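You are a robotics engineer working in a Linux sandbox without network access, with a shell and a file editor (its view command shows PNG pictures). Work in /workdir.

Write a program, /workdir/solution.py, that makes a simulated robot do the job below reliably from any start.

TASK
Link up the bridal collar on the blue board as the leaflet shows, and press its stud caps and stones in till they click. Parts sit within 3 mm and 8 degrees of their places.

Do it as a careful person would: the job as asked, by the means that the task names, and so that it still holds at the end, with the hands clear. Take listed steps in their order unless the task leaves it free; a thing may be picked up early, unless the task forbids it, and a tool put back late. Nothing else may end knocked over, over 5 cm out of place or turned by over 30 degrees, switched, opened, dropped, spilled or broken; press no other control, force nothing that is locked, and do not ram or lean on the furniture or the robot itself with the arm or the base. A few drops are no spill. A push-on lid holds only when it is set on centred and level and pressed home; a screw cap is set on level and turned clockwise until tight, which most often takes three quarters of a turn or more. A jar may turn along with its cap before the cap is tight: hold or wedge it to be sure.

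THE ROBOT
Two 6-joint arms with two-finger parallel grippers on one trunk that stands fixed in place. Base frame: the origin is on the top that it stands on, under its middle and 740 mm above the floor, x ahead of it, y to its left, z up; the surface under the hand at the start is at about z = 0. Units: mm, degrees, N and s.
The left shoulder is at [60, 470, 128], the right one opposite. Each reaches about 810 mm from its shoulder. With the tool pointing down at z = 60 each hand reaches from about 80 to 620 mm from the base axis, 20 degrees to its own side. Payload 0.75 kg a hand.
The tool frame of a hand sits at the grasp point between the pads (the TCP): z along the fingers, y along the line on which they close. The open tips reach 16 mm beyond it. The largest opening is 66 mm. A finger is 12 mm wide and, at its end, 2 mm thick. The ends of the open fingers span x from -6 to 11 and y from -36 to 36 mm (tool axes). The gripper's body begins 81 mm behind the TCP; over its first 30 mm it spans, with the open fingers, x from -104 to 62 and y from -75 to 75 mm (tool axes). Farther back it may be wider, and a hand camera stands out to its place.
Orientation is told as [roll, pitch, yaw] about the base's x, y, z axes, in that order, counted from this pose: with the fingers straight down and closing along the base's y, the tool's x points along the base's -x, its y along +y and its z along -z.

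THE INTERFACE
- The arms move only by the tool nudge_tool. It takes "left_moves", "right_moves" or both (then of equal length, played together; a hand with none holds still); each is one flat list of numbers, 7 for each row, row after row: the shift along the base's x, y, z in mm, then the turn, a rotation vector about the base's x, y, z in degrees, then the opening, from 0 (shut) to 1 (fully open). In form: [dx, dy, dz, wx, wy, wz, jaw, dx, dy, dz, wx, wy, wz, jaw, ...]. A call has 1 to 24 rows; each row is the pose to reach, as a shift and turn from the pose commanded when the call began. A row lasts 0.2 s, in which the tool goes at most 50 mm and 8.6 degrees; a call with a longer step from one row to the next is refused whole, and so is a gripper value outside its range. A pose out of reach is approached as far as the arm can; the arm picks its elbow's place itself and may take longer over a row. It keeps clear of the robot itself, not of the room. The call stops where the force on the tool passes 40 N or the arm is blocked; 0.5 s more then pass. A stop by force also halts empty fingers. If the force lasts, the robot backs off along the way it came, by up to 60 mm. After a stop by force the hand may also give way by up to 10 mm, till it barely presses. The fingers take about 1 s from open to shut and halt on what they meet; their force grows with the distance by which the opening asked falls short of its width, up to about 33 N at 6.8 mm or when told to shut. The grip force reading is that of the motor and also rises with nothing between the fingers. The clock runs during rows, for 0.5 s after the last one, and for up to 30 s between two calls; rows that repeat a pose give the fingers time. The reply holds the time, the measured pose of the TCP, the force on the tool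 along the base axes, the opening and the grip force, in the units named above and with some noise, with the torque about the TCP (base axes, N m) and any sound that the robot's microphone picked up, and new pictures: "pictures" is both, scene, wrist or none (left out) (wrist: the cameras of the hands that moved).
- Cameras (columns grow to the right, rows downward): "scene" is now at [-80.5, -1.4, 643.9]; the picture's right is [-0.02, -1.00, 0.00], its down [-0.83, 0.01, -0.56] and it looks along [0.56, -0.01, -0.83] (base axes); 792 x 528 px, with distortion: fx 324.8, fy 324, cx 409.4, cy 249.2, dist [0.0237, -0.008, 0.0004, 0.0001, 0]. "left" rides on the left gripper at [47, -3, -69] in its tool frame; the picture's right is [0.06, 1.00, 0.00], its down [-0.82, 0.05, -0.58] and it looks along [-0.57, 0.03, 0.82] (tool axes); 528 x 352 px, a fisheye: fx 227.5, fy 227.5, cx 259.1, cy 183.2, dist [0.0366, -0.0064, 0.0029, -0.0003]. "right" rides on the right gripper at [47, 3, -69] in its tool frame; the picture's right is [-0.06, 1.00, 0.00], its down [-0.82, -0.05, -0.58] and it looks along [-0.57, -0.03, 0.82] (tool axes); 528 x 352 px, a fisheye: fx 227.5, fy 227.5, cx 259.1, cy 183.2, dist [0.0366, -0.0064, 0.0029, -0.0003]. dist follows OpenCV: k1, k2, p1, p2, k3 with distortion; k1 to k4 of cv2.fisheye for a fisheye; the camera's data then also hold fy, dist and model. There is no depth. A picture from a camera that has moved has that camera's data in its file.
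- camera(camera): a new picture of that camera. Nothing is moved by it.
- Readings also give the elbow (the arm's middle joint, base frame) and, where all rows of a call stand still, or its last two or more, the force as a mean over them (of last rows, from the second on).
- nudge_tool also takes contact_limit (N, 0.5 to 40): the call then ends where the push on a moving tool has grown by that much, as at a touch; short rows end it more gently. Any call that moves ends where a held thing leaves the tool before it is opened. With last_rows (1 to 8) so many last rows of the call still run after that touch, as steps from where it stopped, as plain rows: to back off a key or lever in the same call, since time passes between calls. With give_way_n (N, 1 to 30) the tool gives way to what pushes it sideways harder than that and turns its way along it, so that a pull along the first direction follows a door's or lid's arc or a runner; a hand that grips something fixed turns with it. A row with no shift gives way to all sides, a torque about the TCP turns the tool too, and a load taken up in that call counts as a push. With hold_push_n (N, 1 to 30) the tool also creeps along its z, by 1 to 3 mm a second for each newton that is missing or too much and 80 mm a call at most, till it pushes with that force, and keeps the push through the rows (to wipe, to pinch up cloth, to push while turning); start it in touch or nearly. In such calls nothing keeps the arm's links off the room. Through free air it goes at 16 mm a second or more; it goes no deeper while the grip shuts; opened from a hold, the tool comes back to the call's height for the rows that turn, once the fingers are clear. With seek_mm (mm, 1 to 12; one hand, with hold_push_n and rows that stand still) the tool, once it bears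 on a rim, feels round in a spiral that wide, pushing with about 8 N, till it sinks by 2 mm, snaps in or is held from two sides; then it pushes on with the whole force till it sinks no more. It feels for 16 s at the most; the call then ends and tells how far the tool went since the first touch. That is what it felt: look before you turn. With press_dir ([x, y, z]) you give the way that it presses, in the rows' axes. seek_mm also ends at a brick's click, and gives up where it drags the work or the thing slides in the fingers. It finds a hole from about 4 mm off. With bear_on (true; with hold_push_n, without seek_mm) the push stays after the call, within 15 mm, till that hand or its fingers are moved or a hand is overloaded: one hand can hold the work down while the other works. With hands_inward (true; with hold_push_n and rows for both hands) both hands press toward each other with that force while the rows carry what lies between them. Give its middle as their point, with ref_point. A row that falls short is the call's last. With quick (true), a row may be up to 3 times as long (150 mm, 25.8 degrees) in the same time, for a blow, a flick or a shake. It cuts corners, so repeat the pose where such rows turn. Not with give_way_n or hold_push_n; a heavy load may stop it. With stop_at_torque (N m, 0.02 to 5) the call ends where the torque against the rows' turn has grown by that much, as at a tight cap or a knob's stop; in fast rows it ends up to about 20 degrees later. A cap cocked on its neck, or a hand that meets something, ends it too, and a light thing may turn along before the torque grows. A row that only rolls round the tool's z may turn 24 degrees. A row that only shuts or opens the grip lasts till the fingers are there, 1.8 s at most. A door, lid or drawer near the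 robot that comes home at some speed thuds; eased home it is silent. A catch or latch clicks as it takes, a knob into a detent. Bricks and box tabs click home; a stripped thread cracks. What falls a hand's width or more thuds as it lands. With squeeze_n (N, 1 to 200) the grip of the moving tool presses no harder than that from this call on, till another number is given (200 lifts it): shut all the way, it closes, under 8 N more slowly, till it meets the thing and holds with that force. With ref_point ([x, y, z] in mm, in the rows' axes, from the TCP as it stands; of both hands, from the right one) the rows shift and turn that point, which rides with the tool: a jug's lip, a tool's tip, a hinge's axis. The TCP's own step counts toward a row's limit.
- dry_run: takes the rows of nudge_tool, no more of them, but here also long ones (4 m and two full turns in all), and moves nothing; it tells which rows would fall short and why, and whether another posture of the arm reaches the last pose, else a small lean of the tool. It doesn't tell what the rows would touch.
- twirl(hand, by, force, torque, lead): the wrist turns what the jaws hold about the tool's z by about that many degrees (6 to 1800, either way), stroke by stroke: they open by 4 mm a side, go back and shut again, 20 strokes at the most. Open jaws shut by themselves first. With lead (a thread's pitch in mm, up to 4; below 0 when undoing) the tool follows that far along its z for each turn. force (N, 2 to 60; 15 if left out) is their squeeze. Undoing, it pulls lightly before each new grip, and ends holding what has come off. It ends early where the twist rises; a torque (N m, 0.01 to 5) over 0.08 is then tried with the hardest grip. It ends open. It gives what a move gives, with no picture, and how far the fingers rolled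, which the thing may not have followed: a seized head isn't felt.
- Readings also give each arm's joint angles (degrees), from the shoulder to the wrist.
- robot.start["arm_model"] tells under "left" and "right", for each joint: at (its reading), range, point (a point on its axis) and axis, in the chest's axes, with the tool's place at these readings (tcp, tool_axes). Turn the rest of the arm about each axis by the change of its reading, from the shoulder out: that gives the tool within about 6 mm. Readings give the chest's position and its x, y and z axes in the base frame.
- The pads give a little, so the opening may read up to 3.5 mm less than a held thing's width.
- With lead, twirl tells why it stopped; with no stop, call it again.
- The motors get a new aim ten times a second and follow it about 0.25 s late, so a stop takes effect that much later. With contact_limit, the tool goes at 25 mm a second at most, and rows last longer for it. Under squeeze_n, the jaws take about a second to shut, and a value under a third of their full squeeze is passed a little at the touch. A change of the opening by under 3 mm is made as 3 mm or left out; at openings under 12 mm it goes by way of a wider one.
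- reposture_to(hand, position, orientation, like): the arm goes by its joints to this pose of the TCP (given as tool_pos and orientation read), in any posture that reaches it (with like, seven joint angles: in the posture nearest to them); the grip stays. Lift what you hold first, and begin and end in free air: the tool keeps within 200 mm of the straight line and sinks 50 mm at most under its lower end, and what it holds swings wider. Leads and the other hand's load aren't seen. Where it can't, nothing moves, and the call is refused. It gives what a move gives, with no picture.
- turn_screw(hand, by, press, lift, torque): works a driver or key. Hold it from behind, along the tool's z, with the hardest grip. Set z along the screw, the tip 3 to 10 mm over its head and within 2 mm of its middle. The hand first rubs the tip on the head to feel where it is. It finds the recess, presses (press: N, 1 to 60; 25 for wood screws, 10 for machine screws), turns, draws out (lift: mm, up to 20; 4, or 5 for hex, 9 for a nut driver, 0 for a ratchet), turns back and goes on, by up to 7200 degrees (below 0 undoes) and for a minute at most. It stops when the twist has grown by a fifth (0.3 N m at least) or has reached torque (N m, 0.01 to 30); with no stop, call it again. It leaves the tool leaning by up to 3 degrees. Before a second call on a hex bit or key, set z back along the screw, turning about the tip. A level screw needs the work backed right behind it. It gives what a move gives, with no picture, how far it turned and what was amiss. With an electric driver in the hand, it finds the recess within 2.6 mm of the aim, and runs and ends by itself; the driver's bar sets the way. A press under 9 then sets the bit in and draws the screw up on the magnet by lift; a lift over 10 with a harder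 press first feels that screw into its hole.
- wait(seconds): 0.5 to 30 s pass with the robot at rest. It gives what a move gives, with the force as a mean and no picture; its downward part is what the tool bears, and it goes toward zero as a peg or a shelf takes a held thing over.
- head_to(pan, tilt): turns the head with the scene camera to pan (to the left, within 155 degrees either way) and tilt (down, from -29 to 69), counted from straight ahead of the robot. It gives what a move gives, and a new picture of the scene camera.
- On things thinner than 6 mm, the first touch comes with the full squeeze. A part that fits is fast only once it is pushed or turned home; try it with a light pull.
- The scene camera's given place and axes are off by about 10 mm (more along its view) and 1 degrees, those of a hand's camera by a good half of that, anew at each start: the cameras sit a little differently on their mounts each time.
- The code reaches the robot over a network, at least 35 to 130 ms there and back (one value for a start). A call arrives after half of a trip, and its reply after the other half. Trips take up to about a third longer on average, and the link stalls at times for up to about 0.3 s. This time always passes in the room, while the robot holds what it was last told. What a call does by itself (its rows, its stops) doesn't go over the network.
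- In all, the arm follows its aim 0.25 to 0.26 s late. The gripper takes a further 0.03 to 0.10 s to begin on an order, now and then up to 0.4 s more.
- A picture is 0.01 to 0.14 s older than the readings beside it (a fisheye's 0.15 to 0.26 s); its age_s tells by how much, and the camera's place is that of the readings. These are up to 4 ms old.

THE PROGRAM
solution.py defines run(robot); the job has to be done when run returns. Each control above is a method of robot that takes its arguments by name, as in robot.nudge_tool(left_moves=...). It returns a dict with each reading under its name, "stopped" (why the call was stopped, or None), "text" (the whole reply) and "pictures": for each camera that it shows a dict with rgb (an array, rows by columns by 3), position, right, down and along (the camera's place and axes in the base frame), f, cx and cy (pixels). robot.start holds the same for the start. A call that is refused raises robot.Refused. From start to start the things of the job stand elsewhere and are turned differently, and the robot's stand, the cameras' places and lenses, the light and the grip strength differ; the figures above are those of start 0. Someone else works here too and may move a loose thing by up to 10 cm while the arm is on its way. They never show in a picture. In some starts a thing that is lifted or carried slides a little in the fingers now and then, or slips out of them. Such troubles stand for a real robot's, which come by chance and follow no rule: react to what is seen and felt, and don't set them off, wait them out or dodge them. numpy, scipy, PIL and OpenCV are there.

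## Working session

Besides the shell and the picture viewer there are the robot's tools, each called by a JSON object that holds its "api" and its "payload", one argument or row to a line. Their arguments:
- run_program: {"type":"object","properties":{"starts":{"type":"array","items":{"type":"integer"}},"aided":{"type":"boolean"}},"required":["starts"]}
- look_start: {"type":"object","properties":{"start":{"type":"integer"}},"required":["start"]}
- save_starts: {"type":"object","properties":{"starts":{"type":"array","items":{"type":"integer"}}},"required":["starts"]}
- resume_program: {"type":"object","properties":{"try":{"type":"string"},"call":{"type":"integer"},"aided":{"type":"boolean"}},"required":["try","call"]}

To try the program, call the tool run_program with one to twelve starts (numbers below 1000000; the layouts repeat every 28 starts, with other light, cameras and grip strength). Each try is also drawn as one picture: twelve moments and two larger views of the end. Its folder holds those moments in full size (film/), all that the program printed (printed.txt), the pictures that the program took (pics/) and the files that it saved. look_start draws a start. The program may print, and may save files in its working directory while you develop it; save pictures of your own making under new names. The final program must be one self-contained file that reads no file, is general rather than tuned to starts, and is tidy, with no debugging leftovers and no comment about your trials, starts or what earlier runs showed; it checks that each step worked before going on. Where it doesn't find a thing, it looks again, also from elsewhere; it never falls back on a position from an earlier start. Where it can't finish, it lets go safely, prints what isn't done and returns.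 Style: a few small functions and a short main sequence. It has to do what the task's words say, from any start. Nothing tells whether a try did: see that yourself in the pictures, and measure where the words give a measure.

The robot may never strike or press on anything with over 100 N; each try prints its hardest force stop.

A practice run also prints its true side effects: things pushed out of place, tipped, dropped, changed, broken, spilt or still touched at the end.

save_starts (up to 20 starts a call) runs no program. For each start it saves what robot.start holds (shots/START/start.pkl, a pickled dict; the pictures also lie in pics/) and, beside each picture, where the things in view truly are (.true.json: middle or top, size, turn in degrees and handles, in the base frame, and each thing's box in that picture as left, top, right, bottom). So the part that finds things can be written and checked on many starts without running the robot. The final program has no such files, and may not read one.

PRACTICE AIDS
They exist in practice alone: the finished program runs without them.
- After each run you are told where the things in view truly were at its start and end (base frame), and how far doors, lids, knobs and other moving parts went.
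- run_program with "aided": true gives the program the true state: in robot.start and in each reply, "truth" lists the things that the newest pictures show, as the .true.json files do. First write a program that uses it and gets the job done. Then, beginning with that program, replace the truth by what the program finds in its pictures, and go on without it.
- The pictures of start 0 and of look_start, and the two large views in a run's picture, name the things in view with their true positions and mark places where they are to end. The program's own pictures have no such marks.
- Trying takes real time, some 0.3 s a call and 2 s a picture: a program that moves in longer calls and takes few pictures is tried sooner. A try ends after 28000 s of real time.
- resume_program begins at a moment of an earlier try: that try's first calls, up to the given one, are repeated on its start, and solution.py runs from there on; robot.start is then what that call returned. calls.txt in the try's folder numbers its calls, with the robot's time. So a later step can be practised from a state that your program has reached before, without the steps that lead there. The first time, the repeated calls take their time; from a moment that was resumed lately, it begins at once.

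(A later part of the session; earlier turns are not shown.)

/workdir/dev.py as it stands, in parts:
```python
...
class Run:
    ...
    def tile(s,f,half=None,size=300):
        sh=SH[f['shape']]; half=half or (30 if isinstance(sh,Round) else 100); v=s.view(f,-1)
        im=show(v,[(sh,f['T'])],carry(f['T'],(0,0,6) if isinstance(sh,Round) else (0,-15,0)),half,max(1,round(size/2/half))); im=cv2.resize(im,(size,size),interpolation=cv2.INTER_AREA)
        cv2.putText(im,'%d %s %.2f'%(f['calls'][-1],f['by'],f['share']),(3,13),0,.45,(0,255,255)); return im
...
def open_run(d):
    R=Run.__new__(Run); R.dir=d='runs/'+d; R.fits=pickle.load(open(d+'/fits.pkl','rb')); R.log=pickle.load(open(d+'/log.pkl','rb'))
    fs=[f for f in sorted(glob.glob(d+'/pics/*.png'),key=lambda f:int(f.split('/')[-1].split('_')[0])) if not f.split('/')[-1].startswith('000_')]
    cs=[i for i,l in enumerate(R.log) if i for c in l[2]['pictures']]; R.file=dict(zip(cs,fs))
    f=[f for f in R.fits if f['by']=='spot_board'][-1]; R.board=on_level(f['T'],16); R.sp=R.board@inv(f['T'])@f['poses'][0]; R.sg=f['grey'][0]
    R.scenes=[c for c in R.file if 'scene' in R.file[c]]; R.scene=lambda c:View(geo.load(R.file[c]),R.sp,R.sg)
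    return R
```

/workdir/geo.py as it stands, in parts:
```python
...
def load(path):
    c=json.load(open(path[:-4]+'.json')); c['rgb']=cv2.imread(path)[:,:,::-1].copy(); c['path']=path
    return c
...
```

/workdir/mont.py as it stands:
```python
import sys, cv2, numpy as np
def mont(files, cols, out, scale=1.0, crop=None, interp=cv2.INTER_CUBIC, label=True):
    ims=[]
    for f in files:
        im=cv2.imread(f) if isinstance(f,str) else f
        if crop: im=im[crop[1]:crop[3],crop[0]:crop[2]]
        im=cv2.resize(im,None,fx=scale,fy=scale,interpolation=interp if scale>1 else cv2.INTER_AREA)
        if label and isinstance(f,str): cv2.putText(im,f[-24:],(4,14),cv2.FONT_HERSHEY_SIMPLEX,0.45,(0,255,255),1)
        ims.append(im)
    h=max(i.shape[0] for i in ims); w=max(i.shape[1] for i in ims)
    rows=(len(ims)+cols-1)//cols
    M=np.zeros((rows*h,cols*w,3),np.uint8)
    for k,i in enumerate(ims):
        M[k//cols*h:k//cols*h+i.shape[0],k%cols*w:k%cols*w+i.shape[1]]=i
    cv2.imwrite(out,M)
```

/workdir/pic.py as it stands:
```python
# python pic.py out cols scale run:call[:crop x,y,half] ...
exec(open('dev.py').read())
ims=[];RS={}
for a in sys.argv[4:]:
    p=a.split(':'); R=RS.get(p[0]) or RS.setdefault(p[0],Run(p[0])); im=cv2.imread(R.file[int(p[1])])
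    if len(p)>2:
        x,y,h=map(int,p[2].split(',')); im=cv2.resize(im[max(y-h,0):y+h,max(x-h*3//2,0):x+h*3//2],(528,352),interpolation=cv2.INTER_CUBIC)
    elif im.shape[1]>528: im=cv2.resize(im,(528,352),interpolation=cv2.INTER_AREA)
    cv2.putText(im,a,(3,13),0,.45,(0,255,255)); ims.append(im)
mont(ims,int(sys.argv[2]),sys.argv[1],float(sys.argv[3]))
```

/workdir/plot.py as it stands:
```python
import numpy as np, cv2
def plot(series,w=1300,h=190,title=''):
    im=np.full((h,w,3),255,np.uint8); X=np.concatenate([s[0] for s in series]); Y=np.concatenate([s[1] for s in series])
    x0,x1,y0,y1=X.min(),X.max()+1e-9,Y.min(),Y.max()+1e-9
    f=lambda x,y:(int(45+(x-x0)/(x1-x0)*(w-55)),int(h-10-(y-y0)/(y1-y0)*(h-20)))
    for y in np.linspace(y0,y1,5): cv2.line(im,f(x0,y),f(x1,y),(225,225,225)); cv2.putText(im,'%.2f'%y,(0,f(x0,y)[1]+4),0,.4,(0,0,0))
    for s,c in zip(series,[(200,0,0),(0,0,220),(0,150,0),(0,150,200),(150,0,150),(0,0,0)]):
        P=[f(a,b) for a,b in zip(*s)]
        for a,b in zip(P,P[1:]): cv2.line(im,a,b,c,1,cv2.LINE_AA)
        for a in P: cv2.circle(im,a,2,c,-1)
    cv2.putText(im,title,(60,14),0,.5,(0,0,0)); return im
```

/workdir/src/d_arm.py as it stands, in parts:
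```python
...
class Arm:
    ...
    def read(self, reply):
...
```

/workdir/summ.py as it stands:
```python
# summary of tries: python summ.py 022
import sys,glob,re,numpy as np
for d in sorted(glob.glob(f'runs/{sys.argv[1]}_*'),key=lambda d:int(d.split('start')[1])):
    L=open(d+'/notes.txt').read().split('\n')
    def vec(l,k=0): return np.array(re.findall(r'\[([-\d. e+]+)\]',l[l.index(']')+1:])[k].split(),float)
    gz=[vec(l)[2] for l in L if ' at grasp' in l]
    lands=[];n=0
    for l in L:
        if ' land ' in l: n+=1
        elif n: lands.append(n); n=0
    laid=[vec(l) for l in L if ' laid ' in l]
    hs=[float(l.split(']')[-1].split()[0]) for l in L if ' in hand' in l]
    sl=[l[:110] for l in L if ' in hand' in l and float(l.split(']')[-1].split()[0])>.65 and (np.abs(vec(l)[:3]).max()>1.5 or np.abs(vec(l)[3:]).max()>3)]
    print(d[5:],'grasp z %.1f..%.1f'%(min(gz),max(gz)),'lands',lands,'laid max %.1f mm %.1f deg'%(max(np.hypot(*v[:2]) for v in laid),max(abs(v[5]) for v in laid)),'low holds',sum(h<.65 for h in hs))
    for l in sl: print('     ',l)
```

```bash
cd /workdir && sed -n '/^\[17[0-9]\]/,/^\[330\]/p' runs/034_start60/notes.txt | cut -c1-170 | grep -v "refresh\|studs apart" | head -90; python pic.py v/a.png 3 1 034_start60:189 034_start60:192 034_start60:199
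```

```text
[172] loose link plate [(np.float64(0.99), 215.0, 298.0, 0.0)]
[172] loose link plate [(np.float64(0.99), 215.0, 298.0, 0.0)]
[172] measure link plate [214.55 298.47  -0.82  -0.9    2.28 179.56] 0.99 1.56
[172] plan link plate left 1.29 lean 0.0 direct
[175] measure link plate [214.   298.37  -1.2   -0.07   1.55 179.26] 0.96 0.99
[177] at grasp [-0.36  0.17 -0.73 -0.16 -0.08  0.15]
[178] in hand link plate [ 0.2   0.16  0.25  0.5   0.02 -0.09] 0.95 21.0
[180] REPLY t=296.1 ['stopped in row 11 (left hand): the held thing left the tool; the commanded pose is now the measured one']
[180] TROUBLE the left arm was stopped: stopped in row 11 (left hand): the held thing left the tool; the commanded pose is now the measured one
[185] plan link plate left 1.68 lean 0.0 direct
[188] loose link plate [(np.float64(0.81), 272.0, 140.0, 0.0)]
[188] loose link plate [(np.float64(0.81), 272.0, 140.0, 0.0)]
[188] measure link plate [271.63 140.12   4.71 -11.41   3.41  -5.94] 0.78 11.91
[188] plan link plate left 18.65 lean 10.0 relay
[192] measure link plate [271.69 140.96   7.14 -18.25   8.76  -6.57] 0.61 20.23
[192] TROUBLE the link plate is no longer there
[197] plan link plate left 23.37 lean 20.0 direct
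[199] loose link plate [(np.float64(0.81), 271.0, 140.0, 0.0)]
[199] loose link plate [(np.float64(0.81), 271.0, 140.0, 0.0)]
[199] measure link plate [271.46 140.06   2.37  -0.66  -0.01  -4.56] 0.79 0.66
[199] plan link plate left 23.88 lean 20.0 relay
[201] measure link plate [270.34 139.94   3.72  -1.26  -0.92  -4.71] 0.76 1.56
[209] at grasp [ 3.32 -3.72 -2.14 -0.58 -0.53  0.25]
[210] TROUBLE the link plate is not in the fingers
[216] plan link plate left 26.11 lean 0.0 direct
[218] loose link plate [(np.float64(0.53), 281.0, 143.0, 0.0)]
[218] loose link plate []
[218] measure link plate [280.78 143.16   1.6    1.07  -1.32  -3.43] 0.5 1.7
[220] loose link plate [(np.float64(0.65), 285.0, 144.0, 0.0)]
[220] plan link plate left 17.1 lean 10.0 direct
[222] loose link plate [(np.float64(0.5), 281.0, 144.0, 0.0)]
[222] loose link plate []
[222] measure link plate [281.07 143.51   1.42   1.04   0.09  -2.81] 0.51 1.04
[225] loose link plate [(np.float64(0.64), 285.0, 144.0, 0.0)]
[226] loose link plate [(np.float64(0.64), 285.0, 144.0, 0.0)]
[228] loose link plate []
[230] loose link plate []
[232] loose link plate []
[234] loose link plate []
[237] loose link plate []
[239] loose link plate []
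[241] loose link plate []
[243] loose link plate [(np.float64(0.8), 284.0, 141.0, 0.0)]
[243] plan link plate left 23.65 lean 20.0 relay
[246] loose link plate [(np.float64(0.8), 280.0, 143.0, 0.0)]
[246] loose link plate [(np.float64(0.8), 280.0, 143.0, 0.0)]
[246] measure link plate [280.71 142.56   1.95  -1.07   0.05  -3.32] 0.83 1.07
[246] plan link plate left 16.88 lean 10.0 direct
[248] measure link plate [281.07 142.56   3.09  -0.82   0.18  -3.21] 0.44 0.84
[248] TROUBLE the link plate is no longer there
[254] plan link plate left 21.65 lean 20.0 direct
[256] loose link plate [(np.float64(0.64), 281.0, 142.0, 0.0)]
[256] loose link plate [(np.float64(0.64), 281.0, 142.0, 0.0)]
[256] measure link plate [280.95 142.3    4.26 -22.49  -0.88  -3.87] 0.73 22.5
[256] plan link plate left 18.57 lean 20.0 relay
[258] measure link plate [281.19 141.89   4.1  -22.11  -0.74  -3.51] 0.85 22.12
[261] at grasp [-0.96 -0.25 -1.49 -0.15  0.24  0.21]
[262] TROUBLE the link plate is not in the fingers
[267] plan link plate left 20.95 lean 20.0 direct
[269] loose link plate [(np.float64(0.64), 275.0, 145.0, 0.0)]
[269] loose link plate [(np.float64(0.64), 275.0, 145.0, 0.0)]
[269] measure link plate [274.83 144.19   2.98 -23.2    0.45  -0.02] 0.8 23.21
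[269] plan link plate left 18.19 lean 20.0 relay
[271] measure link plate [274.86 144.22   3.57 -22.85   1.01  -0.  ] 0.89 22.87
[273] at grasp [-2.54 -0.22 -1.04 -0.15  0.36  0.26]
[274] TROUBLE the link plate is not in the fingers
[279] plan link plate left 13.31 lean 0.0 direct
[281] loose link plate [(np.float64(0.9), 274.0, 143.0, 0.0)]
[281] loose link plate [(np.float64(0.88), 274.0, 143.0, 0.0)]
[281] measure link plate [274.48 142.91   6.12 -14.61   3.17   1.75] 0.75 14.95
[281] plan link plate left 18.19 lean 10.0 relay
[284] measure link plate [274.61 143.15   6.31 -16.65   3.44   1.69] 0.69 17.0
[284] TROUBLE the link plate is no longer there
[289] plan link plate left 16.27 lean 10.0 direct
[291] loose link plate [(np.float64(0.47), 275.0, 143.0, 0.0)]
[291] loose link plate []
[291] measure link plate [274.68 143.23   1.56   0.64   0.42   2.14] 0.46 0.77
[294] loose link plate [(np.float64(0.65), 279.0, 144.0, 0.0)]
[294] plan link plate left 15.86 lean 10.0 direct
[296] loose link plate [(np.float64(0.47), 275.0, 143.0, 0.0)]
[296] loose link plate []
[296] measure link plate [274.69 143.04   1.77   0.69   0.77   2.43] 0.46 1.03
[299] loose link plate [(np.float64(0.64), 279.0, 144.0, 0.0)]
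[300] loose link plate [(np.float64(0.64), 279.0, 144.0, 0.0)]
[302] loose link plate []
[304] loose link plate []
[306] loose link plate []
[308] loose link plate []
[311] loose link plate []
[313] loose link plate []Traceback (most recent call last):
  File "/workdir/pic.py", line 5, in <module>
    p=a.split(':'); R=RS.get(p[0]) or RS.setdefault(p[0],Run(p[0])); im=cv2.imread(R.file[int(p[1])])
                                                                                   ~~~~~~^^^^^^^^^^^
KeyError: 189
```

```bash
cd /workdir && cat > t24.py <<'EOF'
exec(open('dev.py').read())
R=open_run(sys.argv[1]); ims=[]
for c in map(int,sys.argv[2:]):
    F=[f for f in R.fits if f['calls'][0]==c and f['by'] in('measure','check_hold')]
    f=max(F,key=lambda f:f['share']); ims.append(R.tile(f,70,420))
mont(ims,4,'v/a.png',1)
EOF
python t24.py 034_start60 188 192 199 201 256 258 271 284
```

```text
(no output)
```

View /workdir/v/a.png

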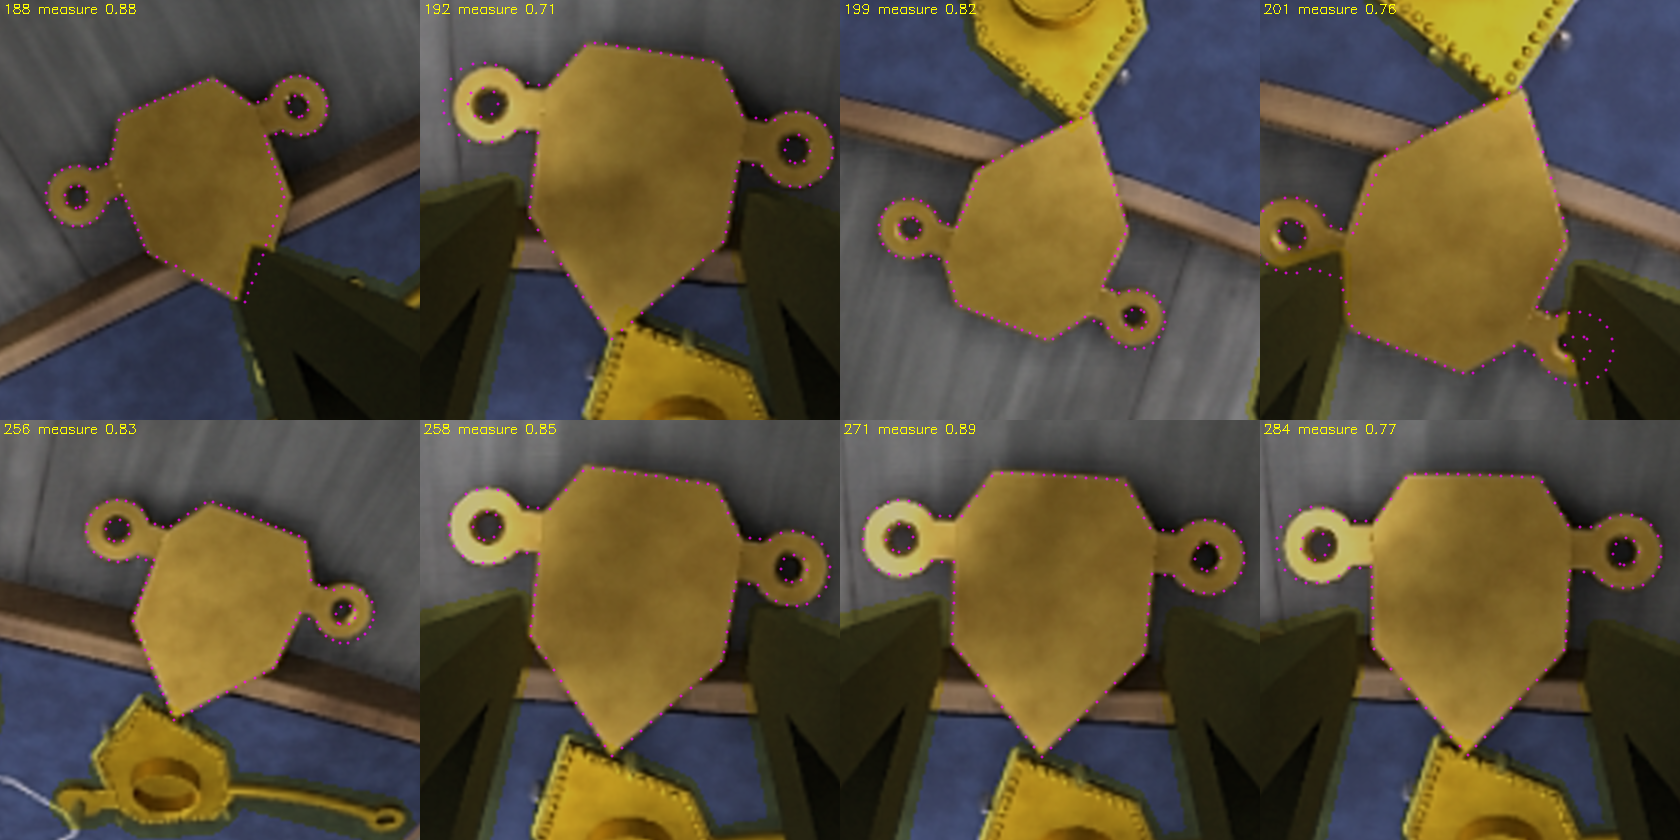

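```bash
cd /workdir && cat > t25.py <<'EOF'
import glob,pickle,numpy as np
n=0
for d in sorted(glob.glob('runs/02[2-9]*')+glob.glob('runs/03[3-9]*')+glob.glob('runs/04*')):
    L=pickle.load(open(d+'/log.pkl','rb')); n+=1
    N=open(d+'/notes.txt').read().split('\n')
    for i,(name,kw,r) in enumerate(L):
        if 'left the tool' in str(r.get('stopped')):
            s='left' if 'left_moves' in kw else 'right'
            k=[j for j,l in enumerate(N) if l.startswith('[%d]'%i)][0]
            prev=[l for l in N[:k] if ' measure ' in l][-1]; nxt=[l for l in N[k:] if ' measure ' in l][:1]
            print(d[5:],i,s,r[s+'_tool_pos'],r['stopped'][11:18],'|',prev.split('measure')[1][:60],'|',nxt and nxt[0].split('measure')[1])
print(n)
EOF
python t25.py; python summ.py 033 | grep grasp; python summ.py 034 | grep grasp
```

```text
022_start1 116 left [286.7, 88.5, 85.0] row 15  |  left end plate [408.11 310.73   0.12  -0.15   0.21 163.23]  |  left end plate [ 293.69  135.17   -0.45   -0.08   -0.58 -162.51] 0.99
022_start26 272 right [307.1, -105.5, 50.3] row 1 ( |  stud cap [ 410.68 -390.65    0.      0.      0.      0.  ]  | []
033_start11 grasp z -0.9..2.2 lands [1, 1, 1, 1, 2, 1, 1, 1, 1, 1, 1, 1, 2, 1, 1, 1] laid max 1.4 mm 0.6 deg low holds 0
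033_start46 grasp z -0.5..1.3 lands [1, 1, 1, 1, 1, 1, 1, 2, 1, 1, 1, 1, 1, 1, 2, 2, 1] laid max 1.1 mm 1.9 deg low holds 3
033_start47 grasp z -1.9..3.8 lands [1, 1, 1, 1, 1, 1, 1, 2, 1, 2, 1, 1, 1] laid max 1.2 mm 2.9 deg low holds 3
033_start48 grasp z -0.9..2.3 lands [1, 1, 1, 1, 1, 2, 1, 1, 1, 1, 1, 2, 1, 2, 1, 1, 2] laid max 1.6 mm 1.1 deg low holds 3
033_start49 grasp z -0.8..1.5 lands [1, 1, 1, 1, 1, 1, 2, 1, 1, 2, 1, 2, 1, 2, 1, 1, 2, 1, 1] laid max 0.6 mm 0.6 deg low holds 0
033_start50 grasp z -1.0..2.5 lands [1, 1, 1, 1, 2, 1, 1, 1, 1, 1, 1, 2, 1, 1, 1, 2, 1, 2] laid max 2.2 mm 2.2 deg low holds 4
033_start51 grasp z -2.4..1.5 lands [1, 1, 1, 1, 1, 1, 1, 2, 1, 1, 1, 1, 2, 1, 1, 1, 1] laid max 2.0 mm 1.9 deg low holds 3
033_start52 grasp z -1.0..2.0 lands [1, 1, 1, 1, 1, 1, 1, 1, 1, 1, 1, 1, 2, 1, 1, 1] laid max 0.9 mm 0.3 deg low holds 3
033_start53 grasp z -0.8..2.2 lands [1, 1, 1, 2, 1, 1, 2, 2, 1, 1, 1, 1, 1, 1, 1, 2] laid max 1.0 mm 0.9 deg low holds 5
033_start54 grasp z -0.7..1.4 lands [1, 1, 2, 2, 1, 1, 2, 1, 1, 1, 1] laid max 1.5 mm 1.7 deg low holds 0
033_start55 grasp z -1.1..1.5 lands [1, 1, 1, 1, 1, 1, 1, 2, 1, 2, 1, 1, 1, 1, 2, 1, 1] laid max 1.4 mm 1.1 deg low holds 1
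033_start56 grasp z -2.5..1.3 lands [1, 1, 2, 1, 1, 1, 1, 1, 1, 1, 1, 1, 1, 1, 2, 1, 2, 1, 2] laid max 1.0 mm 1.0 deg low holds 5
034_start54 grasp z -0.5..1.5 lands [2, 2, 1, 1, 2, 1, 2, 1, 1, 2, 1, 1, 1, 2, 1, 2, 1, 1, 1] laid max 1.5 mm 0.6 deg low holds 0
034_start57 grasp z -0.6..2.1 lands [1, 1, 1, 2, 1, 1, 1, 2, 2, 1, 1, 2, 1, 1, 1, 2, 2] laid max 0.7 mm 1.8 deg low holds 5
034_start58 grasp z -0.5..1.4 lands [1, 1, 1, 1, 2, 1, 1, 1, 2, 1, 2, 1, 2, 1, 1, 1, 2, 1, 2, 1] laid max 1.4 mm 1.3 deg low holds 5
034_start59 grasp z -0.2..1.7 lands [1, 1, 1, 1, 1, 2, 1, 1, 1, 1, 1, 1, 1, 1, 1, 1] laid max 0.8 mm 0.5 deg low holds 2
034_start60 grasp z -2.1..0.5 lands [1, 1, 1, 1] laid max 0.7 mm 0.3 deg low holds 0
034_start61 grasp z -1.1..2.0 lands [1, 1, 1, 2, 1, 1, 2, 1, 1, 1, 1, 1, 1, 2, 1, 2, 2, 1] laid max 1.1 mm 0.4 deg low holds 1
034_start62 grasp z -0.9..2.4 lands [1, 1, 1, 1, 2, 1, 1, 1, 1, 1, 2, 1, 1, 2, 1, 1, 2, 1, 2, 1] laid max 1.2 mm 0.3 deg low holds 4
034_start63 grasp z -0.7..2.0 lands [2, 1, 1, 2, 1, 1, 1, 1, 2, 2, 1, 2, 1, 1, 1, 1, 1, 1] laid max 0.8 mm 1.6 deg low holds 2
034_start64 grasp z -0.9..1.4 lands [1, 1, 1, 1, 1, 1, 1, 1, 2, 2, 1, 1, 1, 1, 1, 1] laid max 1.8 mm 1.1 deg low holds 0
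034_start65 grasp z -0.7..1.7 lands [2, 1, 1, 1, 1, 1, 1, 1, 1, 1, 1, 2, 1, 1, 1, 1, 1] laid max 1.2 mm 0.9 deg low holds 3
034_start66 grasp z -0.9..1.4 lands [2, 1, 1, 2, 1, 1, 1, 1, 1, 1, 1, 1, 1, 1, 1, 1] laid max 1.3 mm 0.5 deg low holds 2
034_start68 grasp z -1.9..1.7 lands [1, 1, 1, 1, 2, 1, 1, 1, 1, 1, 2, 1, 1, 1, 1, 1, 1] laid max 1.6 mm 2.0 deg low holds 1Traceback (most recent call last):
  File "/workdir/t25.py", line 4, in <module>
    L=pickle.load(open(d+'/log.pkl','rb')); n+=1
                  ~~~~^^^^^^^^^^^^^^^^^^^
FileNotFoundError: [Errno 2] No such file or directory: 'runs/023_start5/log.pkl'
```

```bash
cd /workdir && sed -i "s#^    L=pickle.load(open(d+'/log.pkl','rb')); n+=1#    if not glob.glob(d+'/log.pkl'): continue\n    L=pickle.load(open(d+'/log.pkl','rb')); n+=1#" t25.py && python t25.py | cut -c1-230; grep -c "slid in" runs/0{27,29,33,34}*/notes.txt | grep -v ":0"
```

```text
022_start1 116 left [286.7, 88.5, 85.0] row 15  |  left end plate [408.11 310.73   0.12  -0.15   0.21 163.23]  |  left end plate [ 293.69  135.17   -0.45   -0.08   -0.58 -162.51] 0.99
022_start26 272 right [307.1, -105.5, 50.3] row 1 ( |  stud cap [ 410.68 -390.65    0.      0.      0.      0.  ]  | []
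027_start43 83 left [306.8, 167.7, 87.9] row 7 ( |  right end plate [ 379.2   240.21   -1.72   -0.18    0.37 -1 |  right end plate [ 363.75  250.02   -1.22    0.61    0.19 -128.  ] 0.97
027_start46 162 left [88.8, 111.2, 92.2] row 3 ( |  pendant plate [65.11 94.39  1.59 -1.86  2.13 49.12] 0.91 |  pendant plate [59.95 67.46  0.58  0.91 -0.06 65.1 ] 0.87
029_start26 188 right [242.4, -97.0, 66.6] row 1 ( |  link plate [ 217.01 -101.9    16.91    0.4     0.04  119.65 |  link plate [ 217.64 -100.32   16.6     0.24   -0.54  117.33] 0.85
033_start47 489 right [181.1, -30.5, 41.2] row 5 ( |  white stone [ 189.39 -116.81   16.      0.      0.      0.  | []
033_start48 140 left [227.8, 191.5, 88.0] row 12  |  link plate [ 36.2  218.61  -0.67   1.1    0.92  89.36] 0.97 |  link plate [227.91 205.32  -0.71   0.4    0.99  86.75] 0.99 0.97
033_start50 117 right [275.7, -58.1, 82.0] row 10  |  right end plate [ 268.51    1.39   15.13    0.61    0.1  -1 |  right end plate [ 275.61  -39.82   17.54   -1.26   -6.25 -119.58] 0.84 5.28
033_start50 179 left [324.0, 6.3, 36.8] row 6 ( |  left end plate [453.91 239.82   0.86   0.09  -0.24 -87.13]  |  left end plate [ 337.39    7.15   16.75   -0.36   -0.37 -155.54] 0.98 0.37
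033_start51 158 left [110.1, 211.9, 43.0] row 4 ( |  link plate [100.04 236.35  -0.17   1.25   0.31 -13.92] 0.97 |  link plate [100.4  240.05  -0.48   0.98   0.41 -12.29] 0.99 1.06
034_start60 180 left [236.6, 132.2, 84.5] row 11  |  link plate [214.   298.37  -1.2   -0.07   1.55 179.26] 0.96 |  link plate [271.63 140.12   4.71 -11.41   3.41  -5.94] 0.78 11.91
034_start61 115 right [311.0, -10.2, 64.3] row 1 ( |  right end plate [ 292.42  -15.09   16.6     1.04    0.51 -1 |  right end plate [292.77 -13.5   16.42  -1.13  -0.76 175.88] 0.97 0.89
034_start64 200 left [307.1, 218.1, 85.6] row 6 ( |  link plate [341.35 250.64  -0.68   0.41  -0.01  -5.65] 0.97 |  link plate [323.26 242.62  -0.62   0.43   0.19   0.78] 0.97 0.47
61
runs/033_start47/notes.txt:1
runs/033_start50/notes.txt:1
runs/033_start56/notes.txt:1
```

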